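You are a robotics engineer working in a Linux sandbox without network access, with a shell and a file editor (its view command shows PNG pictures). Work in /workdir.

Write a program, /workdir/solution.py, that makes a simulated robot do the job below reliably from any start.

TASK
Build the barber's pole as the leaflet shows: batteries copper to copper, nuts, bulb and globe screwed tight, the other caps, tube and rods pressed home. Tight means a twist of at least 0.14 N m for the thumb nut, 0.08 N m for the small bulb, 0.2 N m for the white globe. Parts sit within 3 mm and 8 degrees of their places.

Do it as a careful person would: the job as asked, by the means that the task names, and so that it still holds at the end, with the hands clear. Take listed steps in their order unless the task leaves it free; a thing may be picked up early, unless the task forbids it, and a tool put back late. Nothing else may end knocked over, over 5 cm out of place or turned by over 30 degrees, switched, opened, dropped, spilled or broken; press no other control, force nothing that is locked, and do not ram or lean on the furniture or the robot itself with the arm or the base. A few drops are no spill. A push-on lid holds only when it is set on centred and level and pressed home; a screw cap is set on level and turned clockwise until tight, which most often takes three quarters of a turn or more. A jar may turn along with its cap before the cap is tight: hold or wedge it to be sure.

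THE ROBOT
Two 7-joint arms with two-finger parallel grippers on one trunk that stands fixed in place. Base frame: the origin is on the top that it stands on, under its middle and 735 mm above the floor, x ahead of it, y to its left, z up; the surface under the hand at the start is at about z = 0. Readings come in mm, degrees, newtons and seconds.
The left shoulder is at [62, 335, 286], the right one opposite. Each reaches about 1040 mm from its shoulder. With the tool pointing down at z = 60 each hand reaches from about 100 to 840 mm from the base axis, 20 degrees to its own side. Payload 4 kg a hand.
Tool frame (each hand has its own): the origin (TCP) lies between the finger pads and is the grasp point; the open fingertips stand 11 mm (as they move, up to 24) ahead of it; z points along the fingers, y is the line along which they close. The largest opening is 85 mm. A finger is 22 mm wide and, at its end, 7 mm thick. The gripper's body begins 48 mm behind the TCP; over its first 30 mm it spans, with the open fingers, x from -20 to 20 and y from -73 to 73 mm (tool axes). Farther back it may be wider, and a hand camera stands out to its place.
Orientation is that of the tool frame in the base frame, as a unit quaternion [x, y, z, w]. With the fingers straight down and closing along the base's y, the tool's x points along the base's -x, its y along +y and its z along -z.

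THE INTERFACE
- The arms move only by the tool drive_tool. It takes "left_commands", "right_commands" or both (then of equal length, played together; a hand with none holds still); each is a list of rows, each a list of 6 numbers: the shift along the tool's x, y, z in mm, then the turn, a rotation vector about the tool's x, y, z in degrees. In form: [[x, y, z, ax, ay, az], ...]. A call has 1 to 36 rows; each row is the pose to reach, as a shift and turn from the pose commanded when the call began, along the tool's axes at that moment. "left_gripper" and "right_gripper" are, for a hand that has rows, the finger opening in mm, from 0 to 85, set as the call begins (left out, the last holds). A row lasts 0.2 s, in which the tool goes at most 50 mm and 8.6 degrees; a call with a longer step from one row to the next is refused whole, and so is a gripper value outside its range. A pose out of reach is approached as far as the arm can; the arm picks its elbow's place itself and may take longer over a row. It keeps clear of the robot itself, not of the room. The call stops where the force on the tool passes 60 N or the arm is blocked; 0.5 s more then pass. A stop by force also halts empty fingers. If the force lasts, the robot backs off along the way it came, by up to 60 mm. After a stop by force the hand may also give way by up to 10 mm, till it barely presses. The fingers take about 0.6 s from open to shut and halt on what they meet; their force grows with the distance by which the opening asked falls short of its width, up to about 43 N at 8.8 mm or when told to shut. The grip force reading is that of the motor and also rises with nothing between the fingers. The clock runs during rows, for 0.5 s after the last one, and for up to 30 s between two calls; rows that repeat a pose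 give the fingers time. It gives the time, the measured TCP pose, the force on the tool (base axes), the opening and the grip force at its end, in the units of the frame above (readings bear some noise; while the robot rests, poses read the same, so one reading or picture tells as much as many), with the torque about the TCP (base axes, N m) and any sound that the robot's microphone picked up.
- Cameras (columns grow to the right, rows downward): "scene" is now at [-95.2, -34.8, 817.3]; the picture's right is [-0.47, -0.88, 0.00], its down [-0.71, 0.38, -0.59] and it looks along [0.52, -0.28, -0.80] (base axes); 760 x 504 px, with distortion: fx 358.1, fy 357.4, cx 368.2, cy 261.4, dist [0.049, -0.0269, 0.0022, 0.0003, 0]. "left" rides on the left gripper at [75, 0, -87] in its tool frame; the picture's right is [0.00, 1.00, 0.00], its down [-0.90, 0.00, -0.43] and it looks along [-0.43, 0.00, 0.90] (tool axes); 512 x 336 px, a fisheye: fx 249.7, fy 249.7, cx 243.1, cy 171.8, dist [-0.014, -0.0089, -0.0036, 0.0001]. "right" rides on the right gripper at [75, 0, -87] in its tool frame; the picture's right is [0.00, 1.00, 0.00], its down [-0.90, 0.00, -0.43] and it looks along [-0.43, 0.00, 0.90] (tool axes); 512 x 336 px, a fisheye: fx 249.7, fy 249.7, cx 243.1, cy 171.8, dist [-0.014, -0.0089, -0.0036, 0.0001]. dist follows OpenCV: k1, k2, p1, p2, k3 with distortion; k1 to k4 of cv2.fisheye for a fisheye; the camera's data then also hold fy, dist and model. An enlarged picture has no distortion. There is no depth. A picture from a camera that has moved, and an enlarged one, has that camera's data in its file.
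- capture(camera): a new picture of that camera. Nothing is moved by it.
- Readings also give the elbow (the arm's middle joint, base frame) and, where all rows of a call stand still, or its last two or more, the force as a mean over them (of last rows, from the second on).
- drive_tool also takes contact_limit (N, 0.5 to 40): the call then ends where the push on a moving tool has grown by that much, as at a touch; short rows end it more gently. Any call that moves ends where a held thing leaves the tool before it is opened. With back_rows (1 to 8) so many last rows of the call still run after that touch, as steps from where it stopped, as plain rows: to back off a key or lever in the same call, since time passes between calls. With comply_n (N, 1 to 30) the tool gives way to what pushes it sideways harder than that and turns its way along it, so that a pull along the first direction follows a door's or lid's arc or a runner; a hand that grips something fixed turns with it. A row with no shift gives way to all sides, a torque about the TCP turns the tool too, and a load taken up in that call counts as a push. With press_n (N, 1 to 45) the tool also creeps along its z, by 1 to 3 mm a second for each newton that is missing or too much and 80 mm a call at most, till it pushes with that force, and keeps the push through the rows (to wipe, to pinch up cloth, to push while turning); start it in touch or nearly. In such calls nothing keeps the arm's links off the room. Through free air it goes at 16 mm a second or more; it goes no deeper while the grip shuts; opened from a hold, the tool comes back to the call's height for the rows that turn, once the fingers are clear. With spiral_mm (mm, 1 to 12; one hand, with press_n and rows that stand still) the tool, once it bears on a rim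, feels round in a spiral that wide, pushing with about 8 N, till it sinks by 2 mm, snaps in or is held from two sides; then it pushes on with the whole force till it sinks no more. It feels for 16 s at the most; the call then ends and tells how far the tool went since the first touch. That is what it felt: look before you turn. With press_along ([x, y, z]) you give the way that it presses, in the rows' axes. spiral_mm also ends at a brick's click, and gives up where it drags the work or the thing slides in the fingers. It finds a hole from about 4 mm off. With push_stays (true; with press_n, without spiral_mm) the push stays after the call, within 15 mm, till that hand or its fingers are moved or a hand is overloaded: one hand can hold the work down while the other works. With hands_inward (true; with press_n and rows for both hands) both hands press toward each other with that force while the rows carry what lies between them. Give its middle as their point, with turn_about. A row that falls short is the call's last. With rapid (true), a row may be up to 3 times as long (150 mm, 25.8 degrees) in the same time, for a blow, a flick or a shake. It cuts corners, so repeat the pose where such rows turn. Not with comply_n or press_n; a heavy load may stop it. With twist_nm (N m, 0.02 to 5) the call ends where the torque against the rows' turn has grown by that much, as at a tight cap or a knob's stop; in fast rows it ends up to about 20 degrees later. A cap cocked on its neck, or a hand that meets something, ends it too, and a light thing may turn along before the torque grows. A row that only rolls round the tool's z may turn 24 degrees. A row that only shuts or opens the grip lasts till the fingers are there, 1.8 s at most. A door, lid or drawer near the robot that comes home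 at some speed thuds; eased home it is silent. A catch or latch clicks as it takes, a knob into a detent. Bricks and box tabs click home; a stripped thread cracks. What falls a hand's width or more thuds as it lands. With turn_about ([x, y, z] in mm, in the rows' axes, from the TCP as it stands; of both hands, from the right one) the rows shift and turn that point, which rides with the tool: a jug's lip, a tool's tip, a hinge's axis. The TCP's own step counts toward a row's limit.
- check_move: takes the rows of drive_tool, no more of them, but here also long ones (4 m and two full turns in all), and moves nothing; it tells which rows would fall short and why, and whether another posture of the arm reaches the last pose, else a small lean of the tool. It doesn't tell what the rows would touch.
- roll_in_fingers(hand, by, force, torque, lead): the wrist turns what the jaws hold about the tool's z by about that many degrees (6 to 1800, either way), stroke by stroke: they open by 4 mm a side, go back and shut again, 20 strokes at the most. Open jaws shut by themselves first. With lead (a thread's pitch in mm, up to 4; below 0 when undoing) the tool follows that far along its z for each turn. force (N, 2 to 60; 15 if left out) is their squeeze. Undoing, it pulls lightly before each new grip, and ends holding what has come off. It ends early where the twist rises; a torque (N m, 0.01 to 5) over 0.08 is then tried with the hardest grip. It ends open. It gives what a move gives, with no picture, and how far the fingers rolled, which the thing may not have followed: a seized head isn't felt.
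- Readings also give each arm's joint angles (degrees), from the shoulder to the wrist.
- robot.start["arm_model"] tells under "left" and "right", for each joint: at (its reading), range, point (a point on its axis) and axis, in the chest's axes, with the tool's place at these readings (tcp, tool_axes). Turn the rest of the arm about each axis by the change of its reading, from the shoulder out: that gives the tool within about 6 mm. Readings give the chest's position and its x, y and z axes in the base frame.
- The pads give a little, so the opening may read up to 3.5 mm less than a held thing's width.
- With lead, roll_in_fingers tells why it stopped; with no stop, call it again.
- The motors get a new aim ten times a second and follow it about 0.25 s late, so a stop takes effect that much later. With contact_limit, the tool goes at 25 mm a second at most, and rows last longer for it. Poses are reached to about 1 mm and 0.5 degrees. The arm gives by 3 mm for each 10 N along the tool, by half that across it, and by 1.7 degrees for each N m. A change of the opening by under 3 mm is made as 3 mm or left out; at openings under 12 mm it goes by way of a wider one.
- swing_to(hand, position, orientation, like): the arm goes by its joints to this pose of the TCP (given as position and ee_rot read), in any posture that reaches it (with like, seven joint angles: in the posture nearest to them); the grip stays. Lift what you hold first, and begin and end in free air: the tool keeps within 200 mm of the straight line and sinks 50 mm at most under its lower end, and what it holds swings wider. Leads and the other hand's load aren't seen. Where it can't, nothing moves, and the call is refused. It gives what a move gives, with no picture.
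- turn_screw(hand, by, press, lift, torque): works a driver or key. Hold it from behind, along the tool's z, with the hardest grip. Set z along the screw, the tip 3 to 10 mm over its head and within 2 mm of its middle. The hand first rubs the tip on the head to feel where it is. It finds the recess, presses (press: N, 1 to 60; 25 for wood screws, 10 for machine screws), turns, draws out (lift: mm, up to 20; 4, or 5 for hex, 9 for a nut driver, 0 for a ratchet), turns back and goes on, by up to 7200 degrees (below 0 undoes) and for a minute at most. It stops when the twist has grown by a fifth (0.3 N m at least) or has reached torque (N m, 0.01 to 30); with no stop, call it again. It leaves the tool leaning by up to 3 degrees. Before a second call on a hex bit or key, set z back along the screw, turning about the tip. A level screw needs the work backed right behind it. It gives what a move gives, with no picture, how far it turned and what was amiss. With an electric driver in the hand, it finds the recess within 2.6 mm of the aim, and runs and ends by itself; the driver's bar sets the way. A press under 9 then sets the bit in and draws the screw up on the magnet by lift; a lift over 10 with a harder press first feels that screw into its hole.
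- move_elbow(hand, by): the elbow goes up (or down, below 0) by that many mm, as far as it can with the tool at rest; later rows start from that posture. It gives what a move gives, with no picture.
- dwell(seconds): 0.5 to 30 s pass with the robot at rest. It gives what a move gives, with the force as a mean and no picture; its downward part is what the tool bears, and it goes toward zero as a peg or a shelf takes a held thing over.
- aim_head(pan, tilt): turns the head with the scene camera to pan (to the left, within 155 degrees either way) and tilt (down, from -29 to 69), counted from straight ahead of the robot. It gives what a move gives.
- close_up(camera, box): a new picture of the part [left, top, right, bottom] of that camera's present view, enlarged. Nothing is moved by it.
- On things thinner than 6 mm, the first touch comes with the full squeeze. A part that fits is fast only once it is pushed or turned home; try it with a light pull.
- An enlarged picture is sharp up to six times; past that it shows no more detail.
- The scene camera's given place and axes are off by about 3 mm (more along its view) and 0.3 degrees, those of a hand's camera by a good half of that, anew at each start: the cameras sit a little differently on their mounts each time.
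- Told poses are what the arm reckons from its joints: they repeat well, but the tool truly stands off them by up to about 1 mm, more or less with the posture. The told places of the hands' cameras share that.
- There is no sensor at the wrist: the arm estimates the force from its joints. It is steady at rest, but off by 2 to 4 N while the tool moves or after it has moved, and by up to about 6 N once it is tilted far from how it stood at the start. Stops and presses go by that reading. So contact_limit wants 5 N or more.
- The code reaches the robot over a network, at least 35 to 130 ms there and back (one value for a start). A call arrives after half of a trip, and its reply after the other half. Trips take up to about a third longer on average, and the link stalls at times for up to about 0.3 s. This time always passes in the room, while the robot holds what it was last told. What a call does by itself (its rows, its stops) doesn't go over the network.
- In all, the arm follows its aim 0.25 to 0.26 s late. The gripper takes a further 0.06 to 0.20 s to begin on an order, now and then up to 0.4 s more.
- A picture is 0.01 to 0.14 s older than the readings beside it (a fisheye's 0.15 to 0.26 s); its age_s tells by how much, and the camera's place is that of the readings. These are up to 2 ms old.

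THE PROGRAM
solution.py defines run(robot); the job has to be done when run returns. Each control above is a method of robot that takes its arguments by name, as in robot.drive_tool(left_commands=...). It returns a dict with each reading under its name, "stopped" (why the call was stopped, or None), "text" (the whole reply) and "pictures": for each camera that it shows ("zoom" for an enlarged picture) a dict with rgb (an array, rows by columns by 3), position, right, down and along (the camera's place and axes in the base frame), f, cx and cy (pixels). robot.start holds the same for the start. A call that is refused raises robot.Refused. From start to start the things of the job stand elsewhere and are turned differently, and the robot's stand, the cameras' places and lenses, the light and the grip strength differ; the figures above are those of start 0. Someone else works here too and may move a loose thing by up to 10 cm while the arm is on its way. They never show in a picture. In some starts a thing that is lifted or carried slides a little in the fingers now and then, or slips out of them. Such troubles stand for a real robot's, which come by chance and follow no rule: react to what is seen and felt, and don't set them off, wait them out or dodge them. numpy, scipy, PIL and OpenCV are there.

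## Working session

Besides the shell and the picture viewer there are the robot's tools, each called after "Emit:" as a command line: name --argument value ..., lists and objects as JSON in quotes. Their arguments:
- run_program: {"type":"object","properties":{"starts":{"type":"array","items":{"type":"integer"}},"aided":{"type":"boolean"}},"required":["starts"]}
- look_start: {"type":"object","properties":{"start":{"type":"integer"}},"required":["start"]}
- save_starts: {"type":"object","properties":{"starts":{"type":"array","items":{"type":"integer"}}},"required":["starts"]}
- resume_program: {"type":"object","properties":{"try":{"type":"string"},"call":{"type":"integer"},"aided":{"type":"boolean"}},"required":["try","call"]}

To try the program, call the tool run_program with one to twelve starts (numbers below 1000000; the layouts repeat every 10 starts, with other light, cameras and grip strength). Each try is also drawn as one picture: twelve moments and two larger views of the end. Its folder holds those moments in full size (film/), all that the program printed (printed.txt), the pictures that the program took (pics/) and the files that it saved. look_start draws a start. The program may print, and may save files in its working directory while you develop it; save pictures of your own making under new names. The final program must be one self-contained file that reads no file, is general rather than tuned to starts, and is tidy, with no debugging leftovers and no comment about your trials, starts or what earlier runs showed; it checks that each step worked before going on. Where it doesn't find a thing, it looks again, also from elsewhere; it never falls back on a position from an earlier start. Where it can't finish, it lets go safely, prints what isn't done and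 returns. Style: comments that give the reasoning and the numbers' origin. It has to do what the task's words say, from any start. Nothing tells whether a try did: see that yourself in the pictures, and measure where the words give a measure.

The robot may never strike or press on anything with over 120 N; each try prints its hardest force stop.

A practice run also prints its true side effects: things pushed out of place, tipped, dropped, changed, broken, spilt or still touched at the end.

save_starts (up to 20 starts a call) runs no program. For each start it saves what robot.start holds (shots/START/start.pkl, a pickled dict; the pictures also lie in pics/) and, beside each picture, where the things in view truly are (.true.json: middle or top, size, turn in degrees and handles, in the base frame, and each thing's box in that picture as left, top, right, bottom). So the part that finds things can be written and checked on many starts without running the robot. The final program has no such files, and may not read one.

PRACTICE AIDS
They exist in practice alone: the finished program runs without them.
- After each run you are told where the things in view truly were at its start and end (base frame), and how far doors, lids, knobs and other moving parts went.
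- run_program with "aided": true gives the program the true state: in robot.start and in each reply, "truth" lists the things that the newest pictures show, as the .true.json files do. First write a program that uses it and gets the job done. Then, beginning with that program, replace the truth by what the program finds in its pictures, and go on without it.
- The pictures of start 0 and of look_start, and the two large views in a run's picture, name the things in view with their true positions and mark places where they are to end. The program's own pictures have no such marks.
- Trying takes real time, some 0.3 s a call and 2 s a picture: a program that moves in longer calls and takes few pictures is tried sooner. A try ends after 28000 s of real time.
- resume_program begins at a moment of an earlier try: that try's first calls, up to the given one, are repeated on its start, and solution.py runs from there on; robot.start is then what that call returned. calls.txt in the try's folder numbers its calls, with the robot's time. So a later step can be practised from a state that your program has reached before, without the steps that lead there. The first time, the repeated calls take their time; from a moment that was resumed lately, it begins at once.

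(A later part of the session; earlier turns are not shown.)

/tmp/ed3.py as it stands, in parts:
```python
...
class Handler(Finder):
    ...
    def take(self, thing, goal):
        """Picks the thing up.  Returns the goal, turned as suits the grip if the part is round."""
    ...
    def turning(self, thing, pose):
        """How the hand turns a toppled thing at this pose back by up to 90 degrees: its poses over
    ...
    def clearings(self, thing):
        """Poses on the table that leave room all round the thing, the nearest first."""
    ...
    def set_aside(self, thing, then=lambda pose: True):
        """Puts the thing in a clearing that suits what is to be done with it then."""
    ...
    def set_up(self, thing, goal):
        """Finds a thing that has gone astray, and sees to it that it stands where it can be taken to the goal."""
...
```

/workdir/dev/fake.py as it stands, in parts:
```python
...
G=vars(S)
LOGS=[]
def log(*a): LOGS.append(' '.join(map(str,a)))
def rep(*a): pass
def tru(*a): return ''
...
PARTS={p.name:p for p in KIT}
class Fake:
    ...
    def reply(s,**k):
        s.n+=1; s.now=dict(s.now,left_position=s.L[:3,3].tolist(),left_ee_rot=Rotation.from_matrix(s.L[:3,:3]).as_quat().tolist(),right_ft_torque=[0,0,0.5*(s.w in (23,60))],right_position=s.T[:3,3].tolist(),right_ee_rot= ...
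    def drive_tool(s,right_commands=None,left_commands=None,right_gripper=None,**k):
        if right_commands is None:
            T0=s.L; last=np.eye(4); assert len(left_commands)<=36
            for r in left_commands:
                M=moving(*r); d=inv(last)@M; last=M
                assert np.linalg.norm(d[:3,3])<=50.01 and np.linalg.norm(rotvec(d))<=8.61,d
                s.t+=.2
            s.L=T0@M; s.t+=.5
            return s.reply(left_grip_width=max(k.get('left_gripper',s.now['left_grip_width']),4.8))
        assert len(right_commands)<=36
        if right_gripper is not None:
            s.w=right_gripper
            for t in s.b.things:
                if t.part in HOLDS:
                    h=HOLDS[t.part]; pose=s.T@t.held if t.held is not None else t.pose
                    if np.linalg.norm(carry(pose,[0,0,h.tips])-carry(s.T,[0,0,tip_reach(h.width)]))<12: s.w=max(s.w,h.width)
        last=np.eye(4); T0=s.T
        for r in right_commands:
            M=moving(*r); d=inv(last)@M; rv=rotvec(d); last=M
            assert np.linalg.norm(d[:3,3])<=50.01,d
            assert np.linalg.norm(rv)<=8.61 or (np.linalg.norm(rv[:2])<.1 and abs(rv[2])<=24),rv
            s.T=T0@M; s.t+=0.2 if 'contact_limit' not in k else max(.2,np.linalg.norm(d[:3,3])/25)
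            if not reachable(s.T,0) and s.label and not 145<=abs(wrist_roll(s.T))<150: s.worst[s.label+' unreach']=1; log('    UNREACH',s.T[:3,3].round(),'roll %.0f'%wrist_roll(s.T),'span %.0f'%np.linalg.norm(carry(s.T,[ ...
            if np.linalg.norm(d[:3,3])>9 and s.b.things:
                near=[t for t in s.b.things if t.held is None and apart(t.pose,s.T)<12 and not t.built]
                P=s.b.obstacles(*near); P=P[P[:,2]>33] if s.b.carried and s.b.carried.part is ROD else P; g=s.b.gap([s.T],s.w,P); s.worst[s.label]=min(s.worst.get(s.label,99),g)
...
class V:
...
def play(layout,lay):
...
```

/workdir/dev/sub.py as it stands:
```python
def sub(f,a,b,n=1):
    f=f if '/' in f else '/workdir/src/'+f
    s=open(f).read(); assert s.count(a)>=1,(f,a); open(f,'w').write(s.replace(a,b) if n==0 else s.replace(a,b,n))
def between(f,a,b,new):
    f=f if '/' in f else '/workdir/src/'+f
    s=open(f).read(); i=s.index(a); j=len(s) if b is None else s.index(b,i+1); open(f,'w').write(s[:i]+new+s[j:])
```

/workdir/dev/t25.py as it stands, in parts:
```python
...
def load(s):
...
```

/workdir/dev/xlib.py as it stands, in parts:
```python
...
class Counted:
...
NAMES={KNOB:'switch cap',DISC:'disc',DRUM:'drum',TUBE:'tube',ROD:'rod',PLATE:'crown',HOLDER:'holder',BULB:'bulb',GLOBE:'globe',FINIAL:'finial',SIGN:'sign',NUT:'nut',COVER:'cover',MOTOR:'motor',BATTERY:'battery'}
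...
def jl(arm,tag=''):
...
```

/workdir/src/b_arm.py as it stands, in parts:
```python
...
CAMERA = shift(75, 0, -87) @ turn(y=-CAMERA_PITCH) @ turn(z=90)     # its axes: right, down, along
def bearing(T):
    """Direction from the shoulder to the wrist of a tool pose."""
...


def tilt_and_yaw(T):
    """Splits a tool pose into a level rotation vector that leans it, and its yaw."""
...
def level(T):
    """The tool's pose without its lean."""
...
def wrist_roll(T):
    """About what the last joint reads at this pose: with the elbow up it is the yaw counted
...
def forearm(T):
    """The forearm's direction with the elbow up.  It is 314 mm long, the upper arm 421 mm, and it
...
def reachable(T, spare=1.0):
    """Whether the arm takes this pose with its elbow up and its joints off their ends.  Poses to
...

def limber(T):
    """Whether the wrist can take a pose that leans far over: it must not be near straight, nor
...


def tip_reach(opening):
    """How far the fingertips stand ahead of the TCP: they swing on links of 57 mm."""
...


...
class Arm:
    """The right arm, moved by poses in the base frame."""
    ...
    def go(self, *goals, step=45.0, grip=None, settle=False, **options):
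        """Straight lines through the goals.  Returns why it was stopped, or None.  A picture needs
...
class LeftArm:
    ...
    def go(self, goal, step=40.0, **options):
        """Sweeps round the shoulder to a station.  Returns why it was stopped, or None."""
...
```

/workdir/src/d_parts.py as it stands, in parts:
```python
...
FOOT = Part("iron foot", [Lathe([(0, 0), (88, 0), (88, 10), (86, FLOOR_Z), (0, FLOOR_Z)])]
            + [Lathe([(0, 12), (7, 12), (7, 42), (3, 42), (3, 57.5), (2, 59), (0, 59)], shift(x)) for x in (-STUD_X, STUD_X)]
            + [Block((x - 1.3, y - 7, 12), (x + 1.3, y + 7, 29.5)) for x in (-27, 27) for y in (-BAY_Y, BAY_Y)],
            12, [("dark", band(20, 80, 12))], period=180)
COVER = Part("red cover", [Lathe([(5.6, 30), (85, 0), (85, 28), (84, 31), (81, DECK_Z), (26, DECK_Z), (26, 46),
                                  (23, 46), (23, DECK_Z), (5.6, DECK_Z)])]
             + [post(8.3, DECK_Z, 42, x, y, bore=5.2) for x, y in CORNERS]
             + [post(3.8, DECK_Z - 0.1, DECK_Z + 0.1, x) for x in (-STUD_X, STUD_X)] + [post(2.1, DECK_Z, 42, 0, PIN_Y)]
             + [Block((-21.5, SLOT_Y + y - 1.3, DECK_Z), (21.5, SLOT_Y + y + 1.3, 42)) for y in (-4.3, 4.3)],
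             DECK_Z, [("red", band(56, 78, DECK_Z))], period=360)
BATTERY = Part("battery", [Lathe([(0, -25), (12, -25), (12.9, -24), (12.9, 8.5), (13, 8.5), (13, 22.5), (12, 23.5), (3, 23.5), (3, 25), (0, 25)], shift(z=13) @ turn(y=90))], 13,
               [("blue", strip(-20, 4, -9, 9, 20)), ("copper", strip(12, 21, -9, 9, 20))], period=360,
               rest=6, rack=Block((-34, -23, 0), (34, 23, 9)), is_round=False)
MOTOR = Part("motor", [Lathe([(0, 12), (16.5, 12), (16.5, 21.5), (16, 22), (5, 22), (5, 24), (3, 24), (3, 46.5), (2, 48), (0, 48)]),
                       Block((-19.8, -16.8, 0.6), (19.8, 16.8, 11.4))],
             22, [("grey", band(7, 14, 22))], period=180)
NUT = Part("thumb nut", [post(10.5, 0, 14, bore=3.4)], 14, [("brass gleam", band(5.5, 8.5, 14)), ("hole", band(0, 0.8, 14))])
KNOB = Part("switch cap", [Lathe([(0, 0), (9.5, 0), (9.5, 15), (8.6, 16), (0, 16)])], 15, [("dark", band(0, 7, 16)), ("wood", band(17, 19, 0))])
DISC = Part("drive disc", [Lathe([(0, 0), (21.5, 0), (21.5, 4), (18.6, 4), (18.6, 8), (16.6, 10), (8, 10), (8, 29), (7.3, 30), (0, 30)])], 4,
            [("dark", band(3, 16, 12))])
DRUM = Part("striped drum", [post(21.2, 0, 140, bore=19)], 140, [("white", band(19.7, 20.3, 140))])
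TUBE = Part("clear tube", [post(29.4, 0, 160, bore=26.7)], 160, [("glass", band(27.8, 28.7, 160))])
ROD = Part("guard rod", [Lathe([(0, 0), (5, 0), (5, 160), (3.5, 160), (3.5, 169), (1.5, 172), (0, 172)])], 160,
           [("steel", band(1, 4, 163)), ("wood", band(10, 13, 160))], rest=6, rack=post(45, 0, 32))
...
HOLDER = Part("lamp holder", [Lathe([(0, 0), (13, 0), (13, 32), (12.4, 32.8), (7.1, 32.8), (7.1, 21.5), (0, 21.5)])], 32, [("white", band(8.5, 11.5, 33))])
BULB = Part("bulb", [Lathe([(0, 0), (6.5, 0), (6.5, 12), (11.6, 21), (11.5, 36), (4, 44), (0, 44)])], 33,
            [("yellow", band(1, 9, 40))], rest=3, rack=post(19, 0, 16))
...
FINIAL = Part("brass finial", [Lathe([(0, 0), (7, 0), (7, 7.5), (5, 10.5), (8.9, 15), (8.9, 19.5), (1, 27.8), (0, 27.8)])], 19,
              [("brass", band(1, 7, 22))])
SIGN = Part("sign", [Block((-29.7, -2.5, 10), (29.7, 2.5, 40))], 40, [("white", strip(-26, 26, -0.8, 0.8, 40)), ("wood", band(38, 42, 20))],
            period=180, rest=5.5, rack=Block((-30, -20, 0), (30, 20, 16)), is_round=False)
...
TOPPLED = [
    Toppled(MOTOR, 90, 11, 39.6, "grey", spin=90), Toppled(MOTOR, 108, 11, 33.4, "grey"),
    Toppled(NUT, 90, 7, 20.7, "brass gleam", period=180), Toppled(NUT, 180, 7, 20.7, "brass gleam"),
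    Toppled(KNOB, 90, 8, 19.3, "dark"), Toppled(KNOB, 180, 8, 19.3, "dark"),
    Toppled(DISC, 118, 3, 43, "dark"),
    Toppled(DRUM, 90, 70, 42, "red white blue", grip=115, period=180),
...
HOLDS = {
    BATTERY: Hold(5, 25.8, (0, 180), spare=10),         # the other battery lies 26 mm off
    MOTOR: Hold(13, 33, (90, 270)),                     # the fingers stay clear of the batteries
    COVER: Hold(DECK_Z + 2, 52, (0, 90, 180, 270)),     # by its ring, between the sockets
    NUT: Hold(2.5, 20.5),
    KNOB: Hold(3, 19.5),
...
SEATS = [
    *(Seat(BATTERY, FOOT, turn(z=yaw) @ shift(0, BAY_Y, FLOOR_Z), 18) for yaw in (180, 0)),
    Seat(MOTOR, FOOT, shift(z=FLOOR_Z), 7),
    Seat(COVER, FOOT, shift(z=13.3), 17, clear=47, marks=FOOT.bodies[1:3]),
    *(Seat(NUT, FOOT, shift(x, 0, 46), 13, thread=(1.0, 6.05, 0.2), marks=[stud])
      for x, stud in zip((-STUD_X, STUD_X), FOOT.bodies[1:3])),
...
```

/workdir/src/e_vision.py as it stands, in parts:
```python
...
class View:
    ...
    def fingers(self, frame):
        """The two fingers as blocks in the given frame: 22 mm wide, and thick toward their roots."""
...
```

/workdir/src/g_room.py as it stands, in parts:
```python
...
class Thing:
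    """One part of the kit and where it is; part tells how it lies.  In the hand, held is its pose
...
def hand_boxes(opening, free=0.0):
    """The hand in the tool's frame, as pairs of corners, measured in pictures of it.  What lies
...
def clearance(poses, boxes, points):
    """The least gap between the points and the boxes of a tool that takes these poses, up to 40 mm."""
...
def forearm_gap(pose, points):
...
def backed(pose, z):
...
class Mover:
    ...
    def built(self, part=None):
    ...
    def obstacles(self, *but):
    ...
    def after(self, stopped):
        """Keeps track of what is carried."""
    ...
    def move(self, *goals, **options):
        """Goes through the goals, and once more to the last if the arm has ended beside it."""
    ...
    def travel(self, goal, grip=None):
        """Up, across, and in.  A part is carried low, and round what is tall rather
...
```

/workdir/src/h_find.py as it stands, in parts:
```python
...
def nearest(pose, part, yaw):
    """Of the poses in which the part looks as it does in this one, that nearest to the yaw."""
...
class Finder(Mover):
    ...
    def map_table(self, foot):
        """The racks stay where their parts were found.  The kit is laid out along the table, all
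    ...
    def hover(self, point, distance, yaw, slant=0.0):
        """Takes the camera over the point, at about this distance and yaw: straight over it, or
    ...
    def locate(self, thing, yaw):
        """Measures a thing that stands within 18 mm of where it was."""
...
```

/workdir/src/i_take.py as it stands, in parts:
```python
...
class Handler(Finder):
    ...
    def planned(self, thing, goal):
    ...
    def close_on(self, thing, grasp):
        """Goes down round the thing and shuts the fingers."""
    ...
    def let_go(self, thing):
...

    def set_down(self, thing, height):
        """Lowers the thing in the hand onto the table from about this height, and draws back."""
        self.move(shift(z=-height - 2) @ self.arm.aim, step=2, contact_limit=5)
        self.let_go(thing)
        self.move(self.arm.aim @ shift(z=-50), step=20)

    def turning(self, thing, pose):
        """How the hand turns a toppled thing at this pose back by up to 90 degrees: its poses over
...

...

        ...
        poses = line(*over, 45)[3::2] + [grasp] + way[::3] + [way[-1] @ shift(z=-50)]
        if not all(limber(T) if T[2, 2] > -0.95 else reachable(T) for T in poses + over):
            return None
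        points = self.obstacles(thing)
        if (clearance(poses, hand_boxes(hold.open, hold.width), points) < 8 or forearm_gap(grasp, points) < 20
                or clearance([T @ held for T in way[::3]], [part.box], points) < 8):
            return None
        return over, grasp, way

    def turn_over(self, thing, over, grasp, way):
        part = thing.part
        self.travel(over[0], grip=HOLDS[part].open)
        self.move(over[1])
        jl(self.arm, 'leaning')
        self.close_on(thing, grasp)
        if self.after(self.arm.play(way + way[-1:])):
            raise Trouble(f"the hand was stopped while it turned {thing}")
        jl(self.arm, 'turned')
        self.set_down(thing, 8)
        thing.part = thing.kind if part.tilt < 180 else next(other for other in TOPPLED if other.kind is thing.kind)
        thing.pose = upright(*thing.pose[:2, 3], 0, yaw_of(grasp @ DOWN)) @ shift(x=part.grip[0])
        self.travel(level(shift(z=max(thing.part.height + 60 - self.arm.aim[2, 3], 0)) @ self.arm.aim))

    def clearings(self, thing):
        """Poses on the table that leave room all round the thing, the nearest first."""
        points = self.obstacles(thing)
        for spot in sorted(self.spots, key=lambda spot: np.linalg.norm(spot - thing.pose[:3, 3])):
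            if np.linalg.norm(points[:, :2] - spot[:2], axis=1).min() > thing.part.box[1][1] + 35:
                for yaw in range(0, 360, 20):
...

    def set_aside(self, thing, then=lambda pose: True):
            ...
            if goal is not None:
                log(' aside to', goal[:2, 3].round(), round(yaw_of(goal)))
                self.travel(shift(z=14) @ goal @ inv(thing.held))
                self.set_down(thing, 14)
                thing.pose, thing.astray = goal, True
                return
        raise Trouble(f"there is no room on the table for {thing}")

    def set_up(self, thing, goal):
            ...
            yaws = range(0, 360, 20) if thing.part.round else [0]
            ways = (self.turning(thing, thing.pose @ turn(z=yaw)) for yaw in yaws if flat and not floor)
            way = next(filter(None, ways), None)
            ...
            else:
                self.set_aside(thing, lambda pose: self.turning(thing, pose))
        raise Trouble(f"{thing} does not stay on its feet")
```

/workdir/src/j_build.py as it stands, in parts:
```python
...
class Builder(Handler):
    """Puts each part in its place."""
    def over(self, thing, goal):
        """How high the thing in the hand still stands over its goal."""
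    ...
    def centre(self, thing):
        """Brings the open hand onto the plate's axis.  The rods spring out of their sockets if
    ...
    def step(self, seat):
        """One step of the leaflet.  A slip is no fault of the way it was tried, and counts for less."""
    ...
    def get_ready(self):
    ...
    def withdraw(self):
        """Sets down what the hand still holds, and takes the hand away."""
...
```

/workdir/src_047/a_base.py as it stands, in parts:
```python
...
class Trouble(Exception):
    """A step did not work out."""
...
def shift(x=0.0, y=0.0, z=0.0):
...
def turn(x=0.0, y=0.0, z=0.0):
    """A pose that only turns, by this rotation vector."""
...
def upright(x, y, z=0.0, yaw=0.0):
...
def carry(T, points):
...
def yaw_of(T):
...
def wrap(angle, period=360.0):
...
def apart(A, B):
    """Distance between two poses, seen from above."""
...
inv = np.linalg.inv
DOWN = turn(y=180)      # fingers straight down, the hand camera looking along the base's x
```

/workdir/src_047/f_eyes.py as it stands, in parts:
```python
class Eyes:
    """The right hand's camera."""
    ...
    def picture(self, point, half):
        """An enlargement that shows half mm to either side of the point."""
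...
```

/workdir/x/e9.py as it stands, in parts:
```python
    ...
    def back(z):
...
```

```bash
cd /workdir; cat > x/d1.py <<'E'
def the(b,kind):
    return min((t for t in b.things if t.kind is kind and not t.built and not t.astray),key=lambda t:apart(t.pose,b.built(FOOT)[0].pose))
def lift(b,t):
    b.locate(t,tilt_and_yaw(b.planned(t,t.pose)[0])[1]); b.take(t,t.pose)
def dropped(b,t):
    t.pose=b.arm.pose@t.held; t.held=None; t.astray=t.fallen=True
    b.arm.fingers(HOLDS[t.part].width+16); log('DROPPED',t,'#%d'%b.arm.robot.n,t.pose[:3,3].round(),b.arm.now.get('heard'))
    b.arm.go(b.arm.aim@shift(z=-50),step=20)
def topple(b,kind,lean=66):
    t=the(b,kind); rep.name=NAMES[kind]; log('== topple',t,'t%.0f'%b.arm.now['clock'])
    lying=next(p for p in TOPPLED if p.kind is kind)
    t.part=lying
    for pose in b.clearings(t):
        way=b.turning(t,pose)
        if way: break
    t.part=kind; lift(b,t)
    corners=np.array([c for box in hand_boxes(HOLDS[kind].open) for c in itertools.product(*zip(*box))])
    pts=np.vstack([corners,carry(t.held,kind.cloud)])
    def at(l):
        T=pose@shift(x=0.25*kind.height*(kind.height>100))@turn(y=l)@DOWN
        return shift(z=5-carry(T,pts)[:,2].min())@T
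    b.travel(shift(z=10)@at(0)); b.arm.play([at(l) for l in np.linspace(0,lean,14)]+[at(lean)]); jl(b.arm,'leant')
    dropped(b,t); t.pose=pose.copy(); t.part=lying
    b.travel(level(shift(z=100)@b.arm.aim))
    return t
def recover(b,t):
    seat=next(s for s in SEATS if s.part is t.kind)
    try: b.set_up(t,b.built(FOOT)[0].pose@shift(z=46)); log('RECOVERED',t,'t%.0f'%b.arm.now['clock'],tru(b.arm,rep.name,t.pose))
    except Trouble as x:
        log('FAILED',x,tru(b.arm,rep.name,t.pose))
        if b.carried: dropped(b,t)
def dead_reckon(b):
    """no wide search: if the first close look fails, look from the side all the same, and trust the pose"""
    real=b.examine
    def find(t):
        s,part,pose=real(t,t.pose[:3,3])
        tr=[q for q in b.arm.now.get('truth',[]) if rep.name in q['name']]
        q=min(tr,key=lambda q:np.hypot(*(q['centre'][:2]-t.pose[:2,3])),default=None)
        log(' TRUTH',q and (q['centre'],q['foot_top_z'],q['yaw'],q['tilt']),'score %.2f'%s)
        if s>0.8:
            t.part,t.pose=part,nearest(pose,part,yaw_of(t.pose))
        else:
            m=carry(t.pose,[0,0,t.part.level]); b.hover(m,150+t.part.radius,min([yaw_of(t.pose)+k for k in (-90,90)],key=lambda y:abs(wrist_roll(upright(*m,y)@DOWN))),slant=.5); b.eyes.picture(m,t.part.radius+35)
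            b.hover(m,400,tilt_and_yaw(b.arm.aim)[1]); b.eyes.picture(m,210)
            raise Trouble('not seen')
    b.find=find
def wide(b,t):
    m=np.r_[t.pose[:2,3],0]; b.hover(m+[40,-50,0],400,tilt_and_yaw(b.arm.aim)[1]); b.eyes.picture(m+[40,-50,0],210); log(' wide #%d'%b.arm.robot.n,tru(b.arm,rep.name,t.pose))
def experiment(b,kinds,rods):
    b.step(SEATS[3]); dead_reckon(b)
    for kind in kinds:
        try:
            t=topple(b,kind,82 if kind is DISC else 66); wide(b,t); recover(b,t)
        except Trouble as x:
            log('TROUBLE',x)
            if b.carried: dropped(b,b.carried)
    cover=b.built(COVER)[0].pose
    for x,y,z in rods:
        try:
            t=the(b,ROD); rep.name='rod'; lift(b,t); goal=cover@shift(x,y,z-13.3)
            T=goal@inv(t.held); T=level(upright(*T[:3,3],bearing(T)+170)@DOWN)
            b.travel(T); b.arm.play([shift(6*k,4*k,0)@T for k in range(1,4)],grip=30); dropped(b,t); t.pose=upright(*t.pose[:2,3]); t.part=next(p for p in TOPPLED if p.kind is ROD)
            wide(b,t)
            q=[q for q in b.arm.now.get('truth',[]) if 'rod' in q['name'] and q['tilt']>20 and all(apart(o.pose,shift(*q['centre']))>15 for o in b.things if o is not t and o.kind is ROD)]
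            log(' RODS',[(k['centre'],k['foot_top_z'],k['yaw'],k['tilt']) for k in q])
            if q: t.pose=upright(*q[0]['centre'][:2])
            recover(b,t)
        except Trouble as x:
            log('TROUBLE',x)
def run(robot):
    b=Builder(Counted(robot))
    try:
        b.get_ready()
        f=b.built(FOOT)[0].pose[:2,3]; L=json.loads(LAYOUTS)
        lay=min(L,key=lambda k:sum(min(np.hypot(t.pose[0,3]-x,t.pose[1,3]-y) for n,x,y,w in L[k] if n==t.part.name) for t in b.things))
        log('LAYOUT',lay)
        if lay=='2': return experiment(b,[NUT,BULB,TUBE,KNOB,DISC,FINIAL],[(20,130,14)])
        if lay=='4': return experiment(b,[ROD,SIGN,DRUM,HOLDER,MOTOR],[(-20,-110,14),(50,30,65)])
        for seat in SEATS:
            try: b.step(seat)
            except Trouble as x:
                log('SKIP',x); thing=next((t for t in b.things if t.kind is seat.part and not t.built and (t.seated or t.astray or t.held is not None)),None)
                if thing is None: raise
                if thing.held is not None: b.set_aside(thing)
                if thing.seated: thing.built=True
                elif thing.kind in (NUT,BATTERY,KNOB,BULB,FINIAL,SIGN): b.things.remove(thing)
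                else: raise
            if b.arm.now['clock']>1700: break
        log('DONE', b.arm.now['clock']); b.withdraw()
    except Trouble as x:
        print('trouble',x); log('GAVE UP',x)
E
python - <<'E'
import json
L=json.load(open('/workdir/dev/layouts.json'))
open('/workdir/x/d1.py','a').write('LAYOUTS=%r\n'%json.dumps({k:[[n,round(x),round(y),0] for n,x,y,w in v] for k,v in L.items()}))
E
cat > dev/t32.py <<'E'
from fake import *
import fake
L=json.load(open('layouts.json'))
for l in sys.argv[1:]:
  for done in (2,10,16):
    lay=L[l]
    r=Fake(int(l)); b=Builder(r); r.b=b
    b.things=[Thing(PARTS[n],upright(x,y,PARTS[n].rest,w)) for n,x,y,w in lay]
    foot=next(t for t in b.things if t.part is FOOT); foot.built=True; b.map_table(foot)
    for seat in SEATS[:done]:
        t=next(t for t in b.things if t.part is seat.part and not t.built); t.pose=b.built(seat.support)[0].pose@seat.place; t.built=True
    out=[]
    for part in TOPPLED:
        if part.kind not in {2:[MOTOR,NUT],10:[ROD,HOLDER],16:[BULB,SIGN,FINIAL]}[done] and not (done==2 and part.kind is TUBE and part.tilt==90): continue
        t=next(t for t in b.things if t.kind is part.kind and not t.built); t.part=part; t0=time.time(); n=ok=0; first=None
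        for pose in b.clearings(t):
            n+=1
            if b.turning(t,pose):
                ok+=1; first=first or (n,*np.int32(pose[:2,3]).tolist(),round(yaw_of(pose)),'%.1fs'%(time.time()-t0))
                if ok>=30: break
        out.append('%s%d %d/%d %s'%(part.name.split()[-1],part.tilt,ok,n,first)); t.part=t.kind
    print(l,done,len(b.spots),' | '.join(out))
E
cd dev; time python t32.py 2 4 8 | cut -c1-330
```

```text
2 2 218 motor90 5/178 (30, 701, -286, 100, '0.1s') | motor108 10/201 (13, 567, -213, 80, '0.0s') | nut90 6/360 (78, 540, -152, 100, '0.1s') | nut180 6/360 (78, 540, -152, 100, '0.1s') | tube90 0/10 None
2 10 218 rod90 30/250 (46, 536, -110, 100, '0.2s') | holder90 30/637 (131, 536, -110, 120, '0.3s') | holder180 30/617 (79, 467, -52, 120, '0.2s')
2 16 218 bulb90 30/991 (317, 467, -52, 120, '0.4s') | finial83 30/1134 (672, 467, -52, 120, '0.8s') | sign90 30/979 (582, 582, -148, 100, '0.8s')
4 2 192 motor90 18/212 (24, 582, -151, 100, '0.1s') | motor108 29/253 (24, 582, -151, 100, '0.1s') | nut90 8/396 (24, 688, -342, 100, '0.1s') | nut180 8/396 (24, 688, -342, 100, '0.1s') | tube90 0/6 None
4 10 192 rod90 30/269 (20, 561, -173, 80, '0.1s') | holder90 30/446 (6, 498, -66, 100, '0.0s') | holder180 30/455 (61, 540, -109, 120, '0.2s')
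4 16 192 bulb90 30/757 (182, 455, -24, 120, '0.3s') | finial83 30/805 (169, 476, -45, 120, '0.3s') | sign90 30/778 (384, 582, -151, 100, '0.5s')
8 2 171 motor90 2/86 (40, 640, -182, 100, '0.1s') | motor108 4/94 (37, 598, -189, 100, '0.1s') | nut90 2/306 (96, 678, -283, 100, '0.2s') | nut180 2/306 (96, 678, -283, 100, '0.2s') | tube90 0/0 None
8 10 171 rod90 30/349 (69, 598, -189, 80, '0.2s') | holder90 30/580 (60, 592, -147, 100, '0.1s') | holder180 30/600 (60, 592, -147, 100, '0.1s')
8 16 171 bulb90 30/1044 (316, 512, -52, 120, '0.4s') | finial83 30/1179 (7, 317, 87, 120, '0.0s') | sign90 30/797 (384, 616, -164, 100, '0.5s')
real	0m29.816s
user	0m29.925s
sys	0m0.024s
```

```bash
cd /workdir/dev; cat > t33.py <<'E'
from fake import *
import fake
src=open('/workdir/x/d1.py').read(); src=src[:src.index('def run(robot)')]; exec(src,G)
L=json.load(open('layouts.json'))
for l,kinds,rods in (('2',[NUT,BULB,TUBE,KNOB,DISC,FINIAL],[(20,130,14)]),('4',[ROD,SIGN,DRUM,HOLDER,MOTOR],[(-20,-110,14),(50,30,65)])):
    lay=L[l]; LOGS.clear()
    G.update(fit=lambda v,b,p,**k:(p,.9),fit_mount=lambda v,b,p:(CAMERA,p))
    Eyes.picture=lambda s,p,h:V((s.arm.pose@CAMERA)[:3,3]); Arm.lift_elbow=lambda s: None
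    def search(v,part,centre,radius,rest,count=4):
        if len(b.things)==21: return [(0.9,upright(*t.pose[:2,3],rest,yaw_of(t.pose))) for t in b.things if t.part is part and np.hypot(*(t.pose[:2,3]-centre))<radius and abs(rest-t.pose[2,3])<8]
        return [(0.9,upright(x,y,part.rest,w)) for n,x,y,w in lay if n==part.name and math.hypot(x-centre[0],y-centre[1])<radius]
    G['search']=search
    r=Fake(int(l)); b=Builder(r); r.b=b; b.get_ready(); r.label='x'
    old=r.drive_tool
    def drive(**k):
        g=k.get('right_gripper'); n=old(**k)
        if g is not None:
            for t in b.things:
                if t.part.tilt and np.linalg.norm(carry(t.pose,t.part.grip)-carry(r.T,[0,0,15]))<22: r.w=max(g,t.part.width); n['right_grip_width']=r.w
        return n
    r.drive_tool=drive
    G['experiment'](b,kinds,rods)
    print(l,r.t,[s for s in LOGS if s.startswith(('==','TROU','FAIL','RECO',' aside to','    UNR'))])
E
python t33.py 2>&1 | cut -c1-2500
```

```text
2 260.44572297246356 ['== 3 the red cover #23 t60', '== topple the thumb nut t84', '    UNREACH [567. -58.  67.] roll -121 span 725', '    UNREACH [564. -43.  74.] roll -122 span 734', ' aside to [ 583. -149.] 100', ' aside to [ 583. -149.] 100', ' aside to [ 583. -149.] 100', ' aside to [ 583. -149.] 100', ' aside to [ 583. -149.] 100', ' aside to [ 583. -149.] 100', 'FAILED the thumb nut does not stay on its feet ', '== topple the bulb t234', '    UNREACH [ 684. -317.   32.] roll 131 span 732', '    UNREACH [ 687. -332.   39.] roll 132 span 738', '    UNREACH [ 689. -347.   46.] roll 133 span 745', '    UNREACH [ 691. -355.   49.] roll 134 span 749', 'TROUBLE the hand finds no free way', '== topple the clear tube t260', 'TROUBLE the hand finds no free way', '== topple the switch cap t260', 'TROUBLE the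 hand finds no free way', '== topple the drive disc t260', 'TROUBLE the hand finds no free way', '== topple the brass finial t260', 'TROUBLE the hand finds no free way', 'TROUBLE the hand finds no free way']
4 115.07400000000084 ['== 3 the red cover #23 t59', '== topple the guard rod t84', '    UNREACH [ 562. -284.   90.] roll -134 span 698', '    UNREACH [ 562. -284.   78.] roll -135 span 711', '    UNREACH [ 562. -284.   78.] roll -135 span 711', '    UNREACH [ 562. -284.   78.] roll -135 span 711', '    UNREACH [ 566. -278.   81.] roll -135 span 717', '    UNREACH [ 573. -265.   88.] roll -136 span 729', '    UNREACH [ 581. -251.   94.] roll -136 span 741', '    UNREACH [ 585. -245.   98.] roll -137 span 747', 'TROUBLE the hand finds no free way', '== topple the sign t115', 'TROUBLE the hand finds no free way', '== topple the striped drum t115', 'TROUBLE the hand finds no free way', '== topple the lamp holder t115', 'TROUBLE the hand finds no free way', '== topple the motor t115', 'TROUBLE the hand finds no free way', 'TROUBLE the hand finds no free way', 'TROUBLE the hand finds no free way']
```

```bash
cd /workdir/dev; cat > /tmp/ed.py <<'E'
from sub import *
f='i_take.py'
between(f,'    def set_down(self','    def turning(self','''    def set_down(self, thing, height):
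        """Lowers the thing in the hand onto the table from about this height."""
        self.move(shift(z=-height - 2) @ self.arm.aim, step=2, contact_limit=5)
        self.let_go(thing)

''')
sub(f,'def turning(self, thing, pose):','def turning(self, thing, pose, spare):')
sub(f,'''        if not all(limber(T) if T[2, 2] > -0.95 else reachable(T) for T in poses + over):
            return None
        points = self.obstacles(thing)
        if (clearance(poses, hand_boxes(hold.open, hold.width), points) < 8 or forearm_gap(grasp, points) < 20
                or clearance([T @ held for T in way[::3]], [part.box], points) < 8):
            return None
        return over, grasp, way
''','''        if not all(limber(T, spare) for T in poses + over):
            return None
        points = self.obstacles(thing)
        gap = min(clearance(poses, hand_boxes(hold.open, hold.width), points), forearm_gap(grasp, points) - 10,
                  clearance([T @ held for T in way[::3]], [part.box], points))
        return (over, grasp, way) if gap > 4 + 8 * spare else None
''')
between(f,'    def turn_over(self','    def clearings(self','''    def turn_over(self, thing, over, grasp, way):
        arm, part = self.arm, thing.part
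        self.travel(over[0], grip=HOLDS[part].open)
        try:
            self.move(over[1])
            jl(self.arm, 'leaning')
            self.close_on(thing, grasp)
            if self.after(arm.play(way + way[-1:])):
                raise Trouble(f"the hand was stopped while it turned {thing}")
            jl(self.arm, 'turned')
            self.set_down(thing, 8)
        finally:        # nothing else is planned for a hand that leans so far
            thing.held, back = None, arm.aim @ shift(z=-50)
            arm.fingers(HOLDS[part].open)
            arm.go(back, level(shift(z=max(thing.kind.height + 50 - back[2, 3], 0)) @ back), step=25)
        thing.part = thing.kind if part.tilt < 180 else next(other for other in TOPPLED if other.kind is thing.kind)
        thing.pose = upright(*carry(thing.pose, part.grip)[:2], 0, tilt_and_yaw(grasp)[1])

''')
sub(f,'''                self.set_down(thing, 14)
''','''                self.set_down(thing, 14)
                self.move(backed(self.arm.aim, thing.part.height + 45))
''')
sub(f,'thing.pose @ turn(z=yaw)) for yaw','thing.pose @ turn(z=yaw), 0) for yaw')
sub(f,'self.turning(thing, pose))','self.turning(thing, pose, 1))')
between('b_arm.py','def limber(T','def tip_reach','''def limber(T, spare):
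    """As reachable, for poses that lean far over: there the wrist must not be near straight, nor
    bent upward, and the last joint's angle is reckoned in full."""
    if not reachable(T, spare):
        return False
    along = forearm(T)
    x, y, z = along @ T[:3, :3]
    return T[2, 2] < -0.95 or (z < 0.93 - 0.03 * spare and (T[:3, 2] - z * along)[2] < 0.2 - 0.1 * spare
                               and abs(wrap(math.degrees(math.atan2(y, x)) + 10)) < 155 - 15 * spare)


''')
f='/workdir/x/d1.py'
between(f,'    t.part=lying\n','    dropped(b,t); t.pose=pose','''    corners=np.array([c for box in hand_boxes(HOLDS[kind].open) for c in itertools.product(*zip(*box))])
    def at(l,held):
        T=pose@shift(x=0.25*kind.height*(kind.height>100))@turn(y=l)@DOWN
        return shift(z=5-carry(T,np.vstack([corners,carry(held,kind.cloud)]))[:,2].min())@T
    h=inv(shift(z=HOLDS[kind].tips)@DOWN@shift(z=-tip_reach(HOLDS[kind].width))); t.part=lying; P=b.obstacles(t)
    for pose in b.clearings(t):
        way=[at(l,h) for l in np.linspace(0,lean,8)]
        if all(limber(T,0) for T in way) and b.turning(t,pose,.6) and clearance(way,hand_boxes(HOLDS[kind].open),P)>8: break
    else: t.part=kind; raise Trouble('no place to topple')
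    t.part=kind; lift(b,t)
    b.travel(shift(z=10)@at(0,t.held)); b.arm.play([at(l,t.held) for l in np.linspace(0,lean,14)]+[at(lean,t.held)]); jl(b.arm,'leant')
''')
sub(f,"    b.travel(level(shift(z=100)@b.arm.aim))\n","    b.arm.go(level(shift(z=100)@b.arm.aim))\n")
sub(f,"    b.arm.go(b.arm.aim@shift(z=-50),step=20)","    b.arm.go(shift(z=50)@b.arm.aim,step=20)")
sub('./t32.py','b.turning(t,pose)','b.turning(t,pose,1)')
E
PYTHONPATH=. python /tmp/ed.py; python t33.py 2>&1 | cut -c1-2500
```

```text
2 632.2348324530702 ['== 3 the red cover #23 t60', '== topple the thumb nut t84', ' aside to [ 583. -149.] 100', ' aside to [ 583. -149.] 100', ' aside to [ 583. -149.] 100', ' aside to [ 583. -149.] 100', ' aside to [ 583. -149.] 100', ' aside to [ 583. -149.] 100', 'FAILED the thumb nut does not stay on its feet ', '== topple the bulb t231', 'RECOVERED the bulb t291 ', '== topple the clear tube t291', 'TROUBLE no place to topple', '== topple the switch cap t291', ' aside to [ 587. -425.] 100', ' aside to [ 587. -425.] 100', ' aside to [ 587. -425.] 100', ' aside to [ 587. -425.] 100', ' aside to [ 587. -425.] 100', ' aside to [ 587. -425.] 100', 'FAILED the switch cap does not stay on its feet ', '== topple the drive disc t443', 'TROUBLE no place to topple', '== topple the brass finial t443', ' aside to [ 537. -110.] 100', ' aside to [ 537. -110.] 100', ' aside to [ 537. -110.] 100', ' aside to [ 537. -110.] 100', ' aside to [ 537. -110.] 100', ' aside to [ 537. -110.] 100', 'FAILED the brass finial does not stay on its feet ', 'FAILED there is no room on the table for the guard rod ']
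4 431.750272682858 ['== 3 the red cover #23 t59', '== topple the guard rod t84', '    UNREACH [ 541. -306.  103.] roll -134 span 681', '    UNREACH [ 541. -306.  119.] roll -134 span 679', '    UNREACH [ 541. -306.  128.] roll -134 span 679', 'RECOVERED the guard rod t149 ', '== topple the sign t149', 'RECOVERED the sign t216 ', '== topple the striped drum t216', 'TROUBLE no place to topple', '== topple the lamp holder t216', 'RECOVERED the lamp holder t269 ', '== topple the motor t269', 'RECOVERED the motor t324 ', ' aside to [ 540. -364.] 80', 'RECOVERED the guard rod t404 ', 'FAILED there is no room on the table for the guard rod ']
```

```bash
cd /workdir/dev; cat > /tmp/ed.py <<'E'
from sub import *
f='/workdir/x/d1.py'
sub(f,"b.built(FOOT)[0].pose@shift(z=46)); log(","b.built(FOOT)[0].pose@shift(z=100)); log(")
sub(f,"""    except Trouble as x:
        log('FAILED',x,tru(b.arm,rep.name,t.pose))
        if b.carried: dropped(b,t)
""","""    except Trouble as x:
        log('FAILED',x,tru(b.arm,rep.name,t.pose))
        if b.carried: dropped(b,t)
        return
    if t.kind in (FINIAL,MOTOR): return
    b.set_aside(t,lambda p: (inv(b.built(FOOT)[0].pose)@p)[0,3]**2>330**2 or p[0,3]<330); t.astray=True
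""")
sub(f," and b.turning(t,pose,.6) and clearance"," and clearance")
sub(f,"82 if kind is DISC else 66","{DISC:78,ROD:25,TUBE:35,DRUM:35,SIGN:35,BULB:40,FINIAL:48,HOLDER:56}.get(kind,66)")
sub(f,"for x,y,z in rods:","for x,y,z in rods:")
sub(f,"def experiment(b,kinds,rods):\n    b.step(SEATS[3]); dead_reckon(b)\n","def experiment(b,kinds,rods):\n    b.step(SEATS[3]); dead_reckon(b)\n")
sub(f,"[NUT,BULB,TUBE,KNOB,DISC,FINIAL],[(20,130,14)]","[NUT,BULB,KNOB,DISC,TUBE,FINIAL],[]")
sub(f,"[(-20,-110,14),(50,30,65)])","[(-20,-110,14),(50,30,65),(20,130,14)])")
sub('./t33.py',"[NUT,BULB,TUBE,KNOB,DISC,FINIAL],[(20,130,14)]","[NUT,BULB,KNOB,DISC,TUBE,FINIAL],[]")
E
PYTHONPATH=. python /tmp/ed.py; python t33.py 2>&1 | cut -c1-2000
```

```text
2 482.54537196641223 ['== 3 the red cover #23 t60', '== topple the thumb nut t84', 'RECOVERED the thumb nut t139 ', ' aside to [ 733. -391.] 70', '== topple the bulb t157', ' aside to [ 537. -110.] 120', 'RECOVERED the bulb t234 ', 'TROUBLE there is no room on the table for the bulb', '== topple the switch cap t234', 'RECOVERED the switch cap t296 ', 'TROUBLE there is no room on the table for the switch cap', '== topple the drive disc t296', 'RECOVERED the drive disc t355 ', 'TROUBLE there is no room on the table for the drive disc', '== topple the clear tube t355', 'FAILED there is no room on the table for the clear tube ', '== topple the brass finial t394', ' aside to [ 702. -287.] -80', 'RECOVERED the brass finial t483 ']
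4 572.6266453986193 ['== 3 the red cover #23 t59', '== topple the guard rod t84', ' aside to [ 583. -279.] 80', 'RECOVERED the guard rod t167 ', ' aside to [ 667. -407.] 70', '== topple the sign t182', ' aside to [ 625. -237.] 80', 'RECOVERED the sign t267 ', ' aside to [ 286. -194.] 80', '== topple the striped drum t286', ' aside to [ 519. -343.] 60', 'RECOVERED the striped drum t368 ', 'TROUBLE there is no room on the table for the striped drum', '== topple the lamp holder t368', 'RECOVERED the lamp holder t423 ', ' aside to [ 286. -109.] 130', '== topple the motor t438', ' aside to [ 583. -152.] 120', 'RECOVERED the motor t515 ', 'FAILED there is no room on the table for the guard rod ', 'FAILED there is no room on the table for the guard rod ']
```

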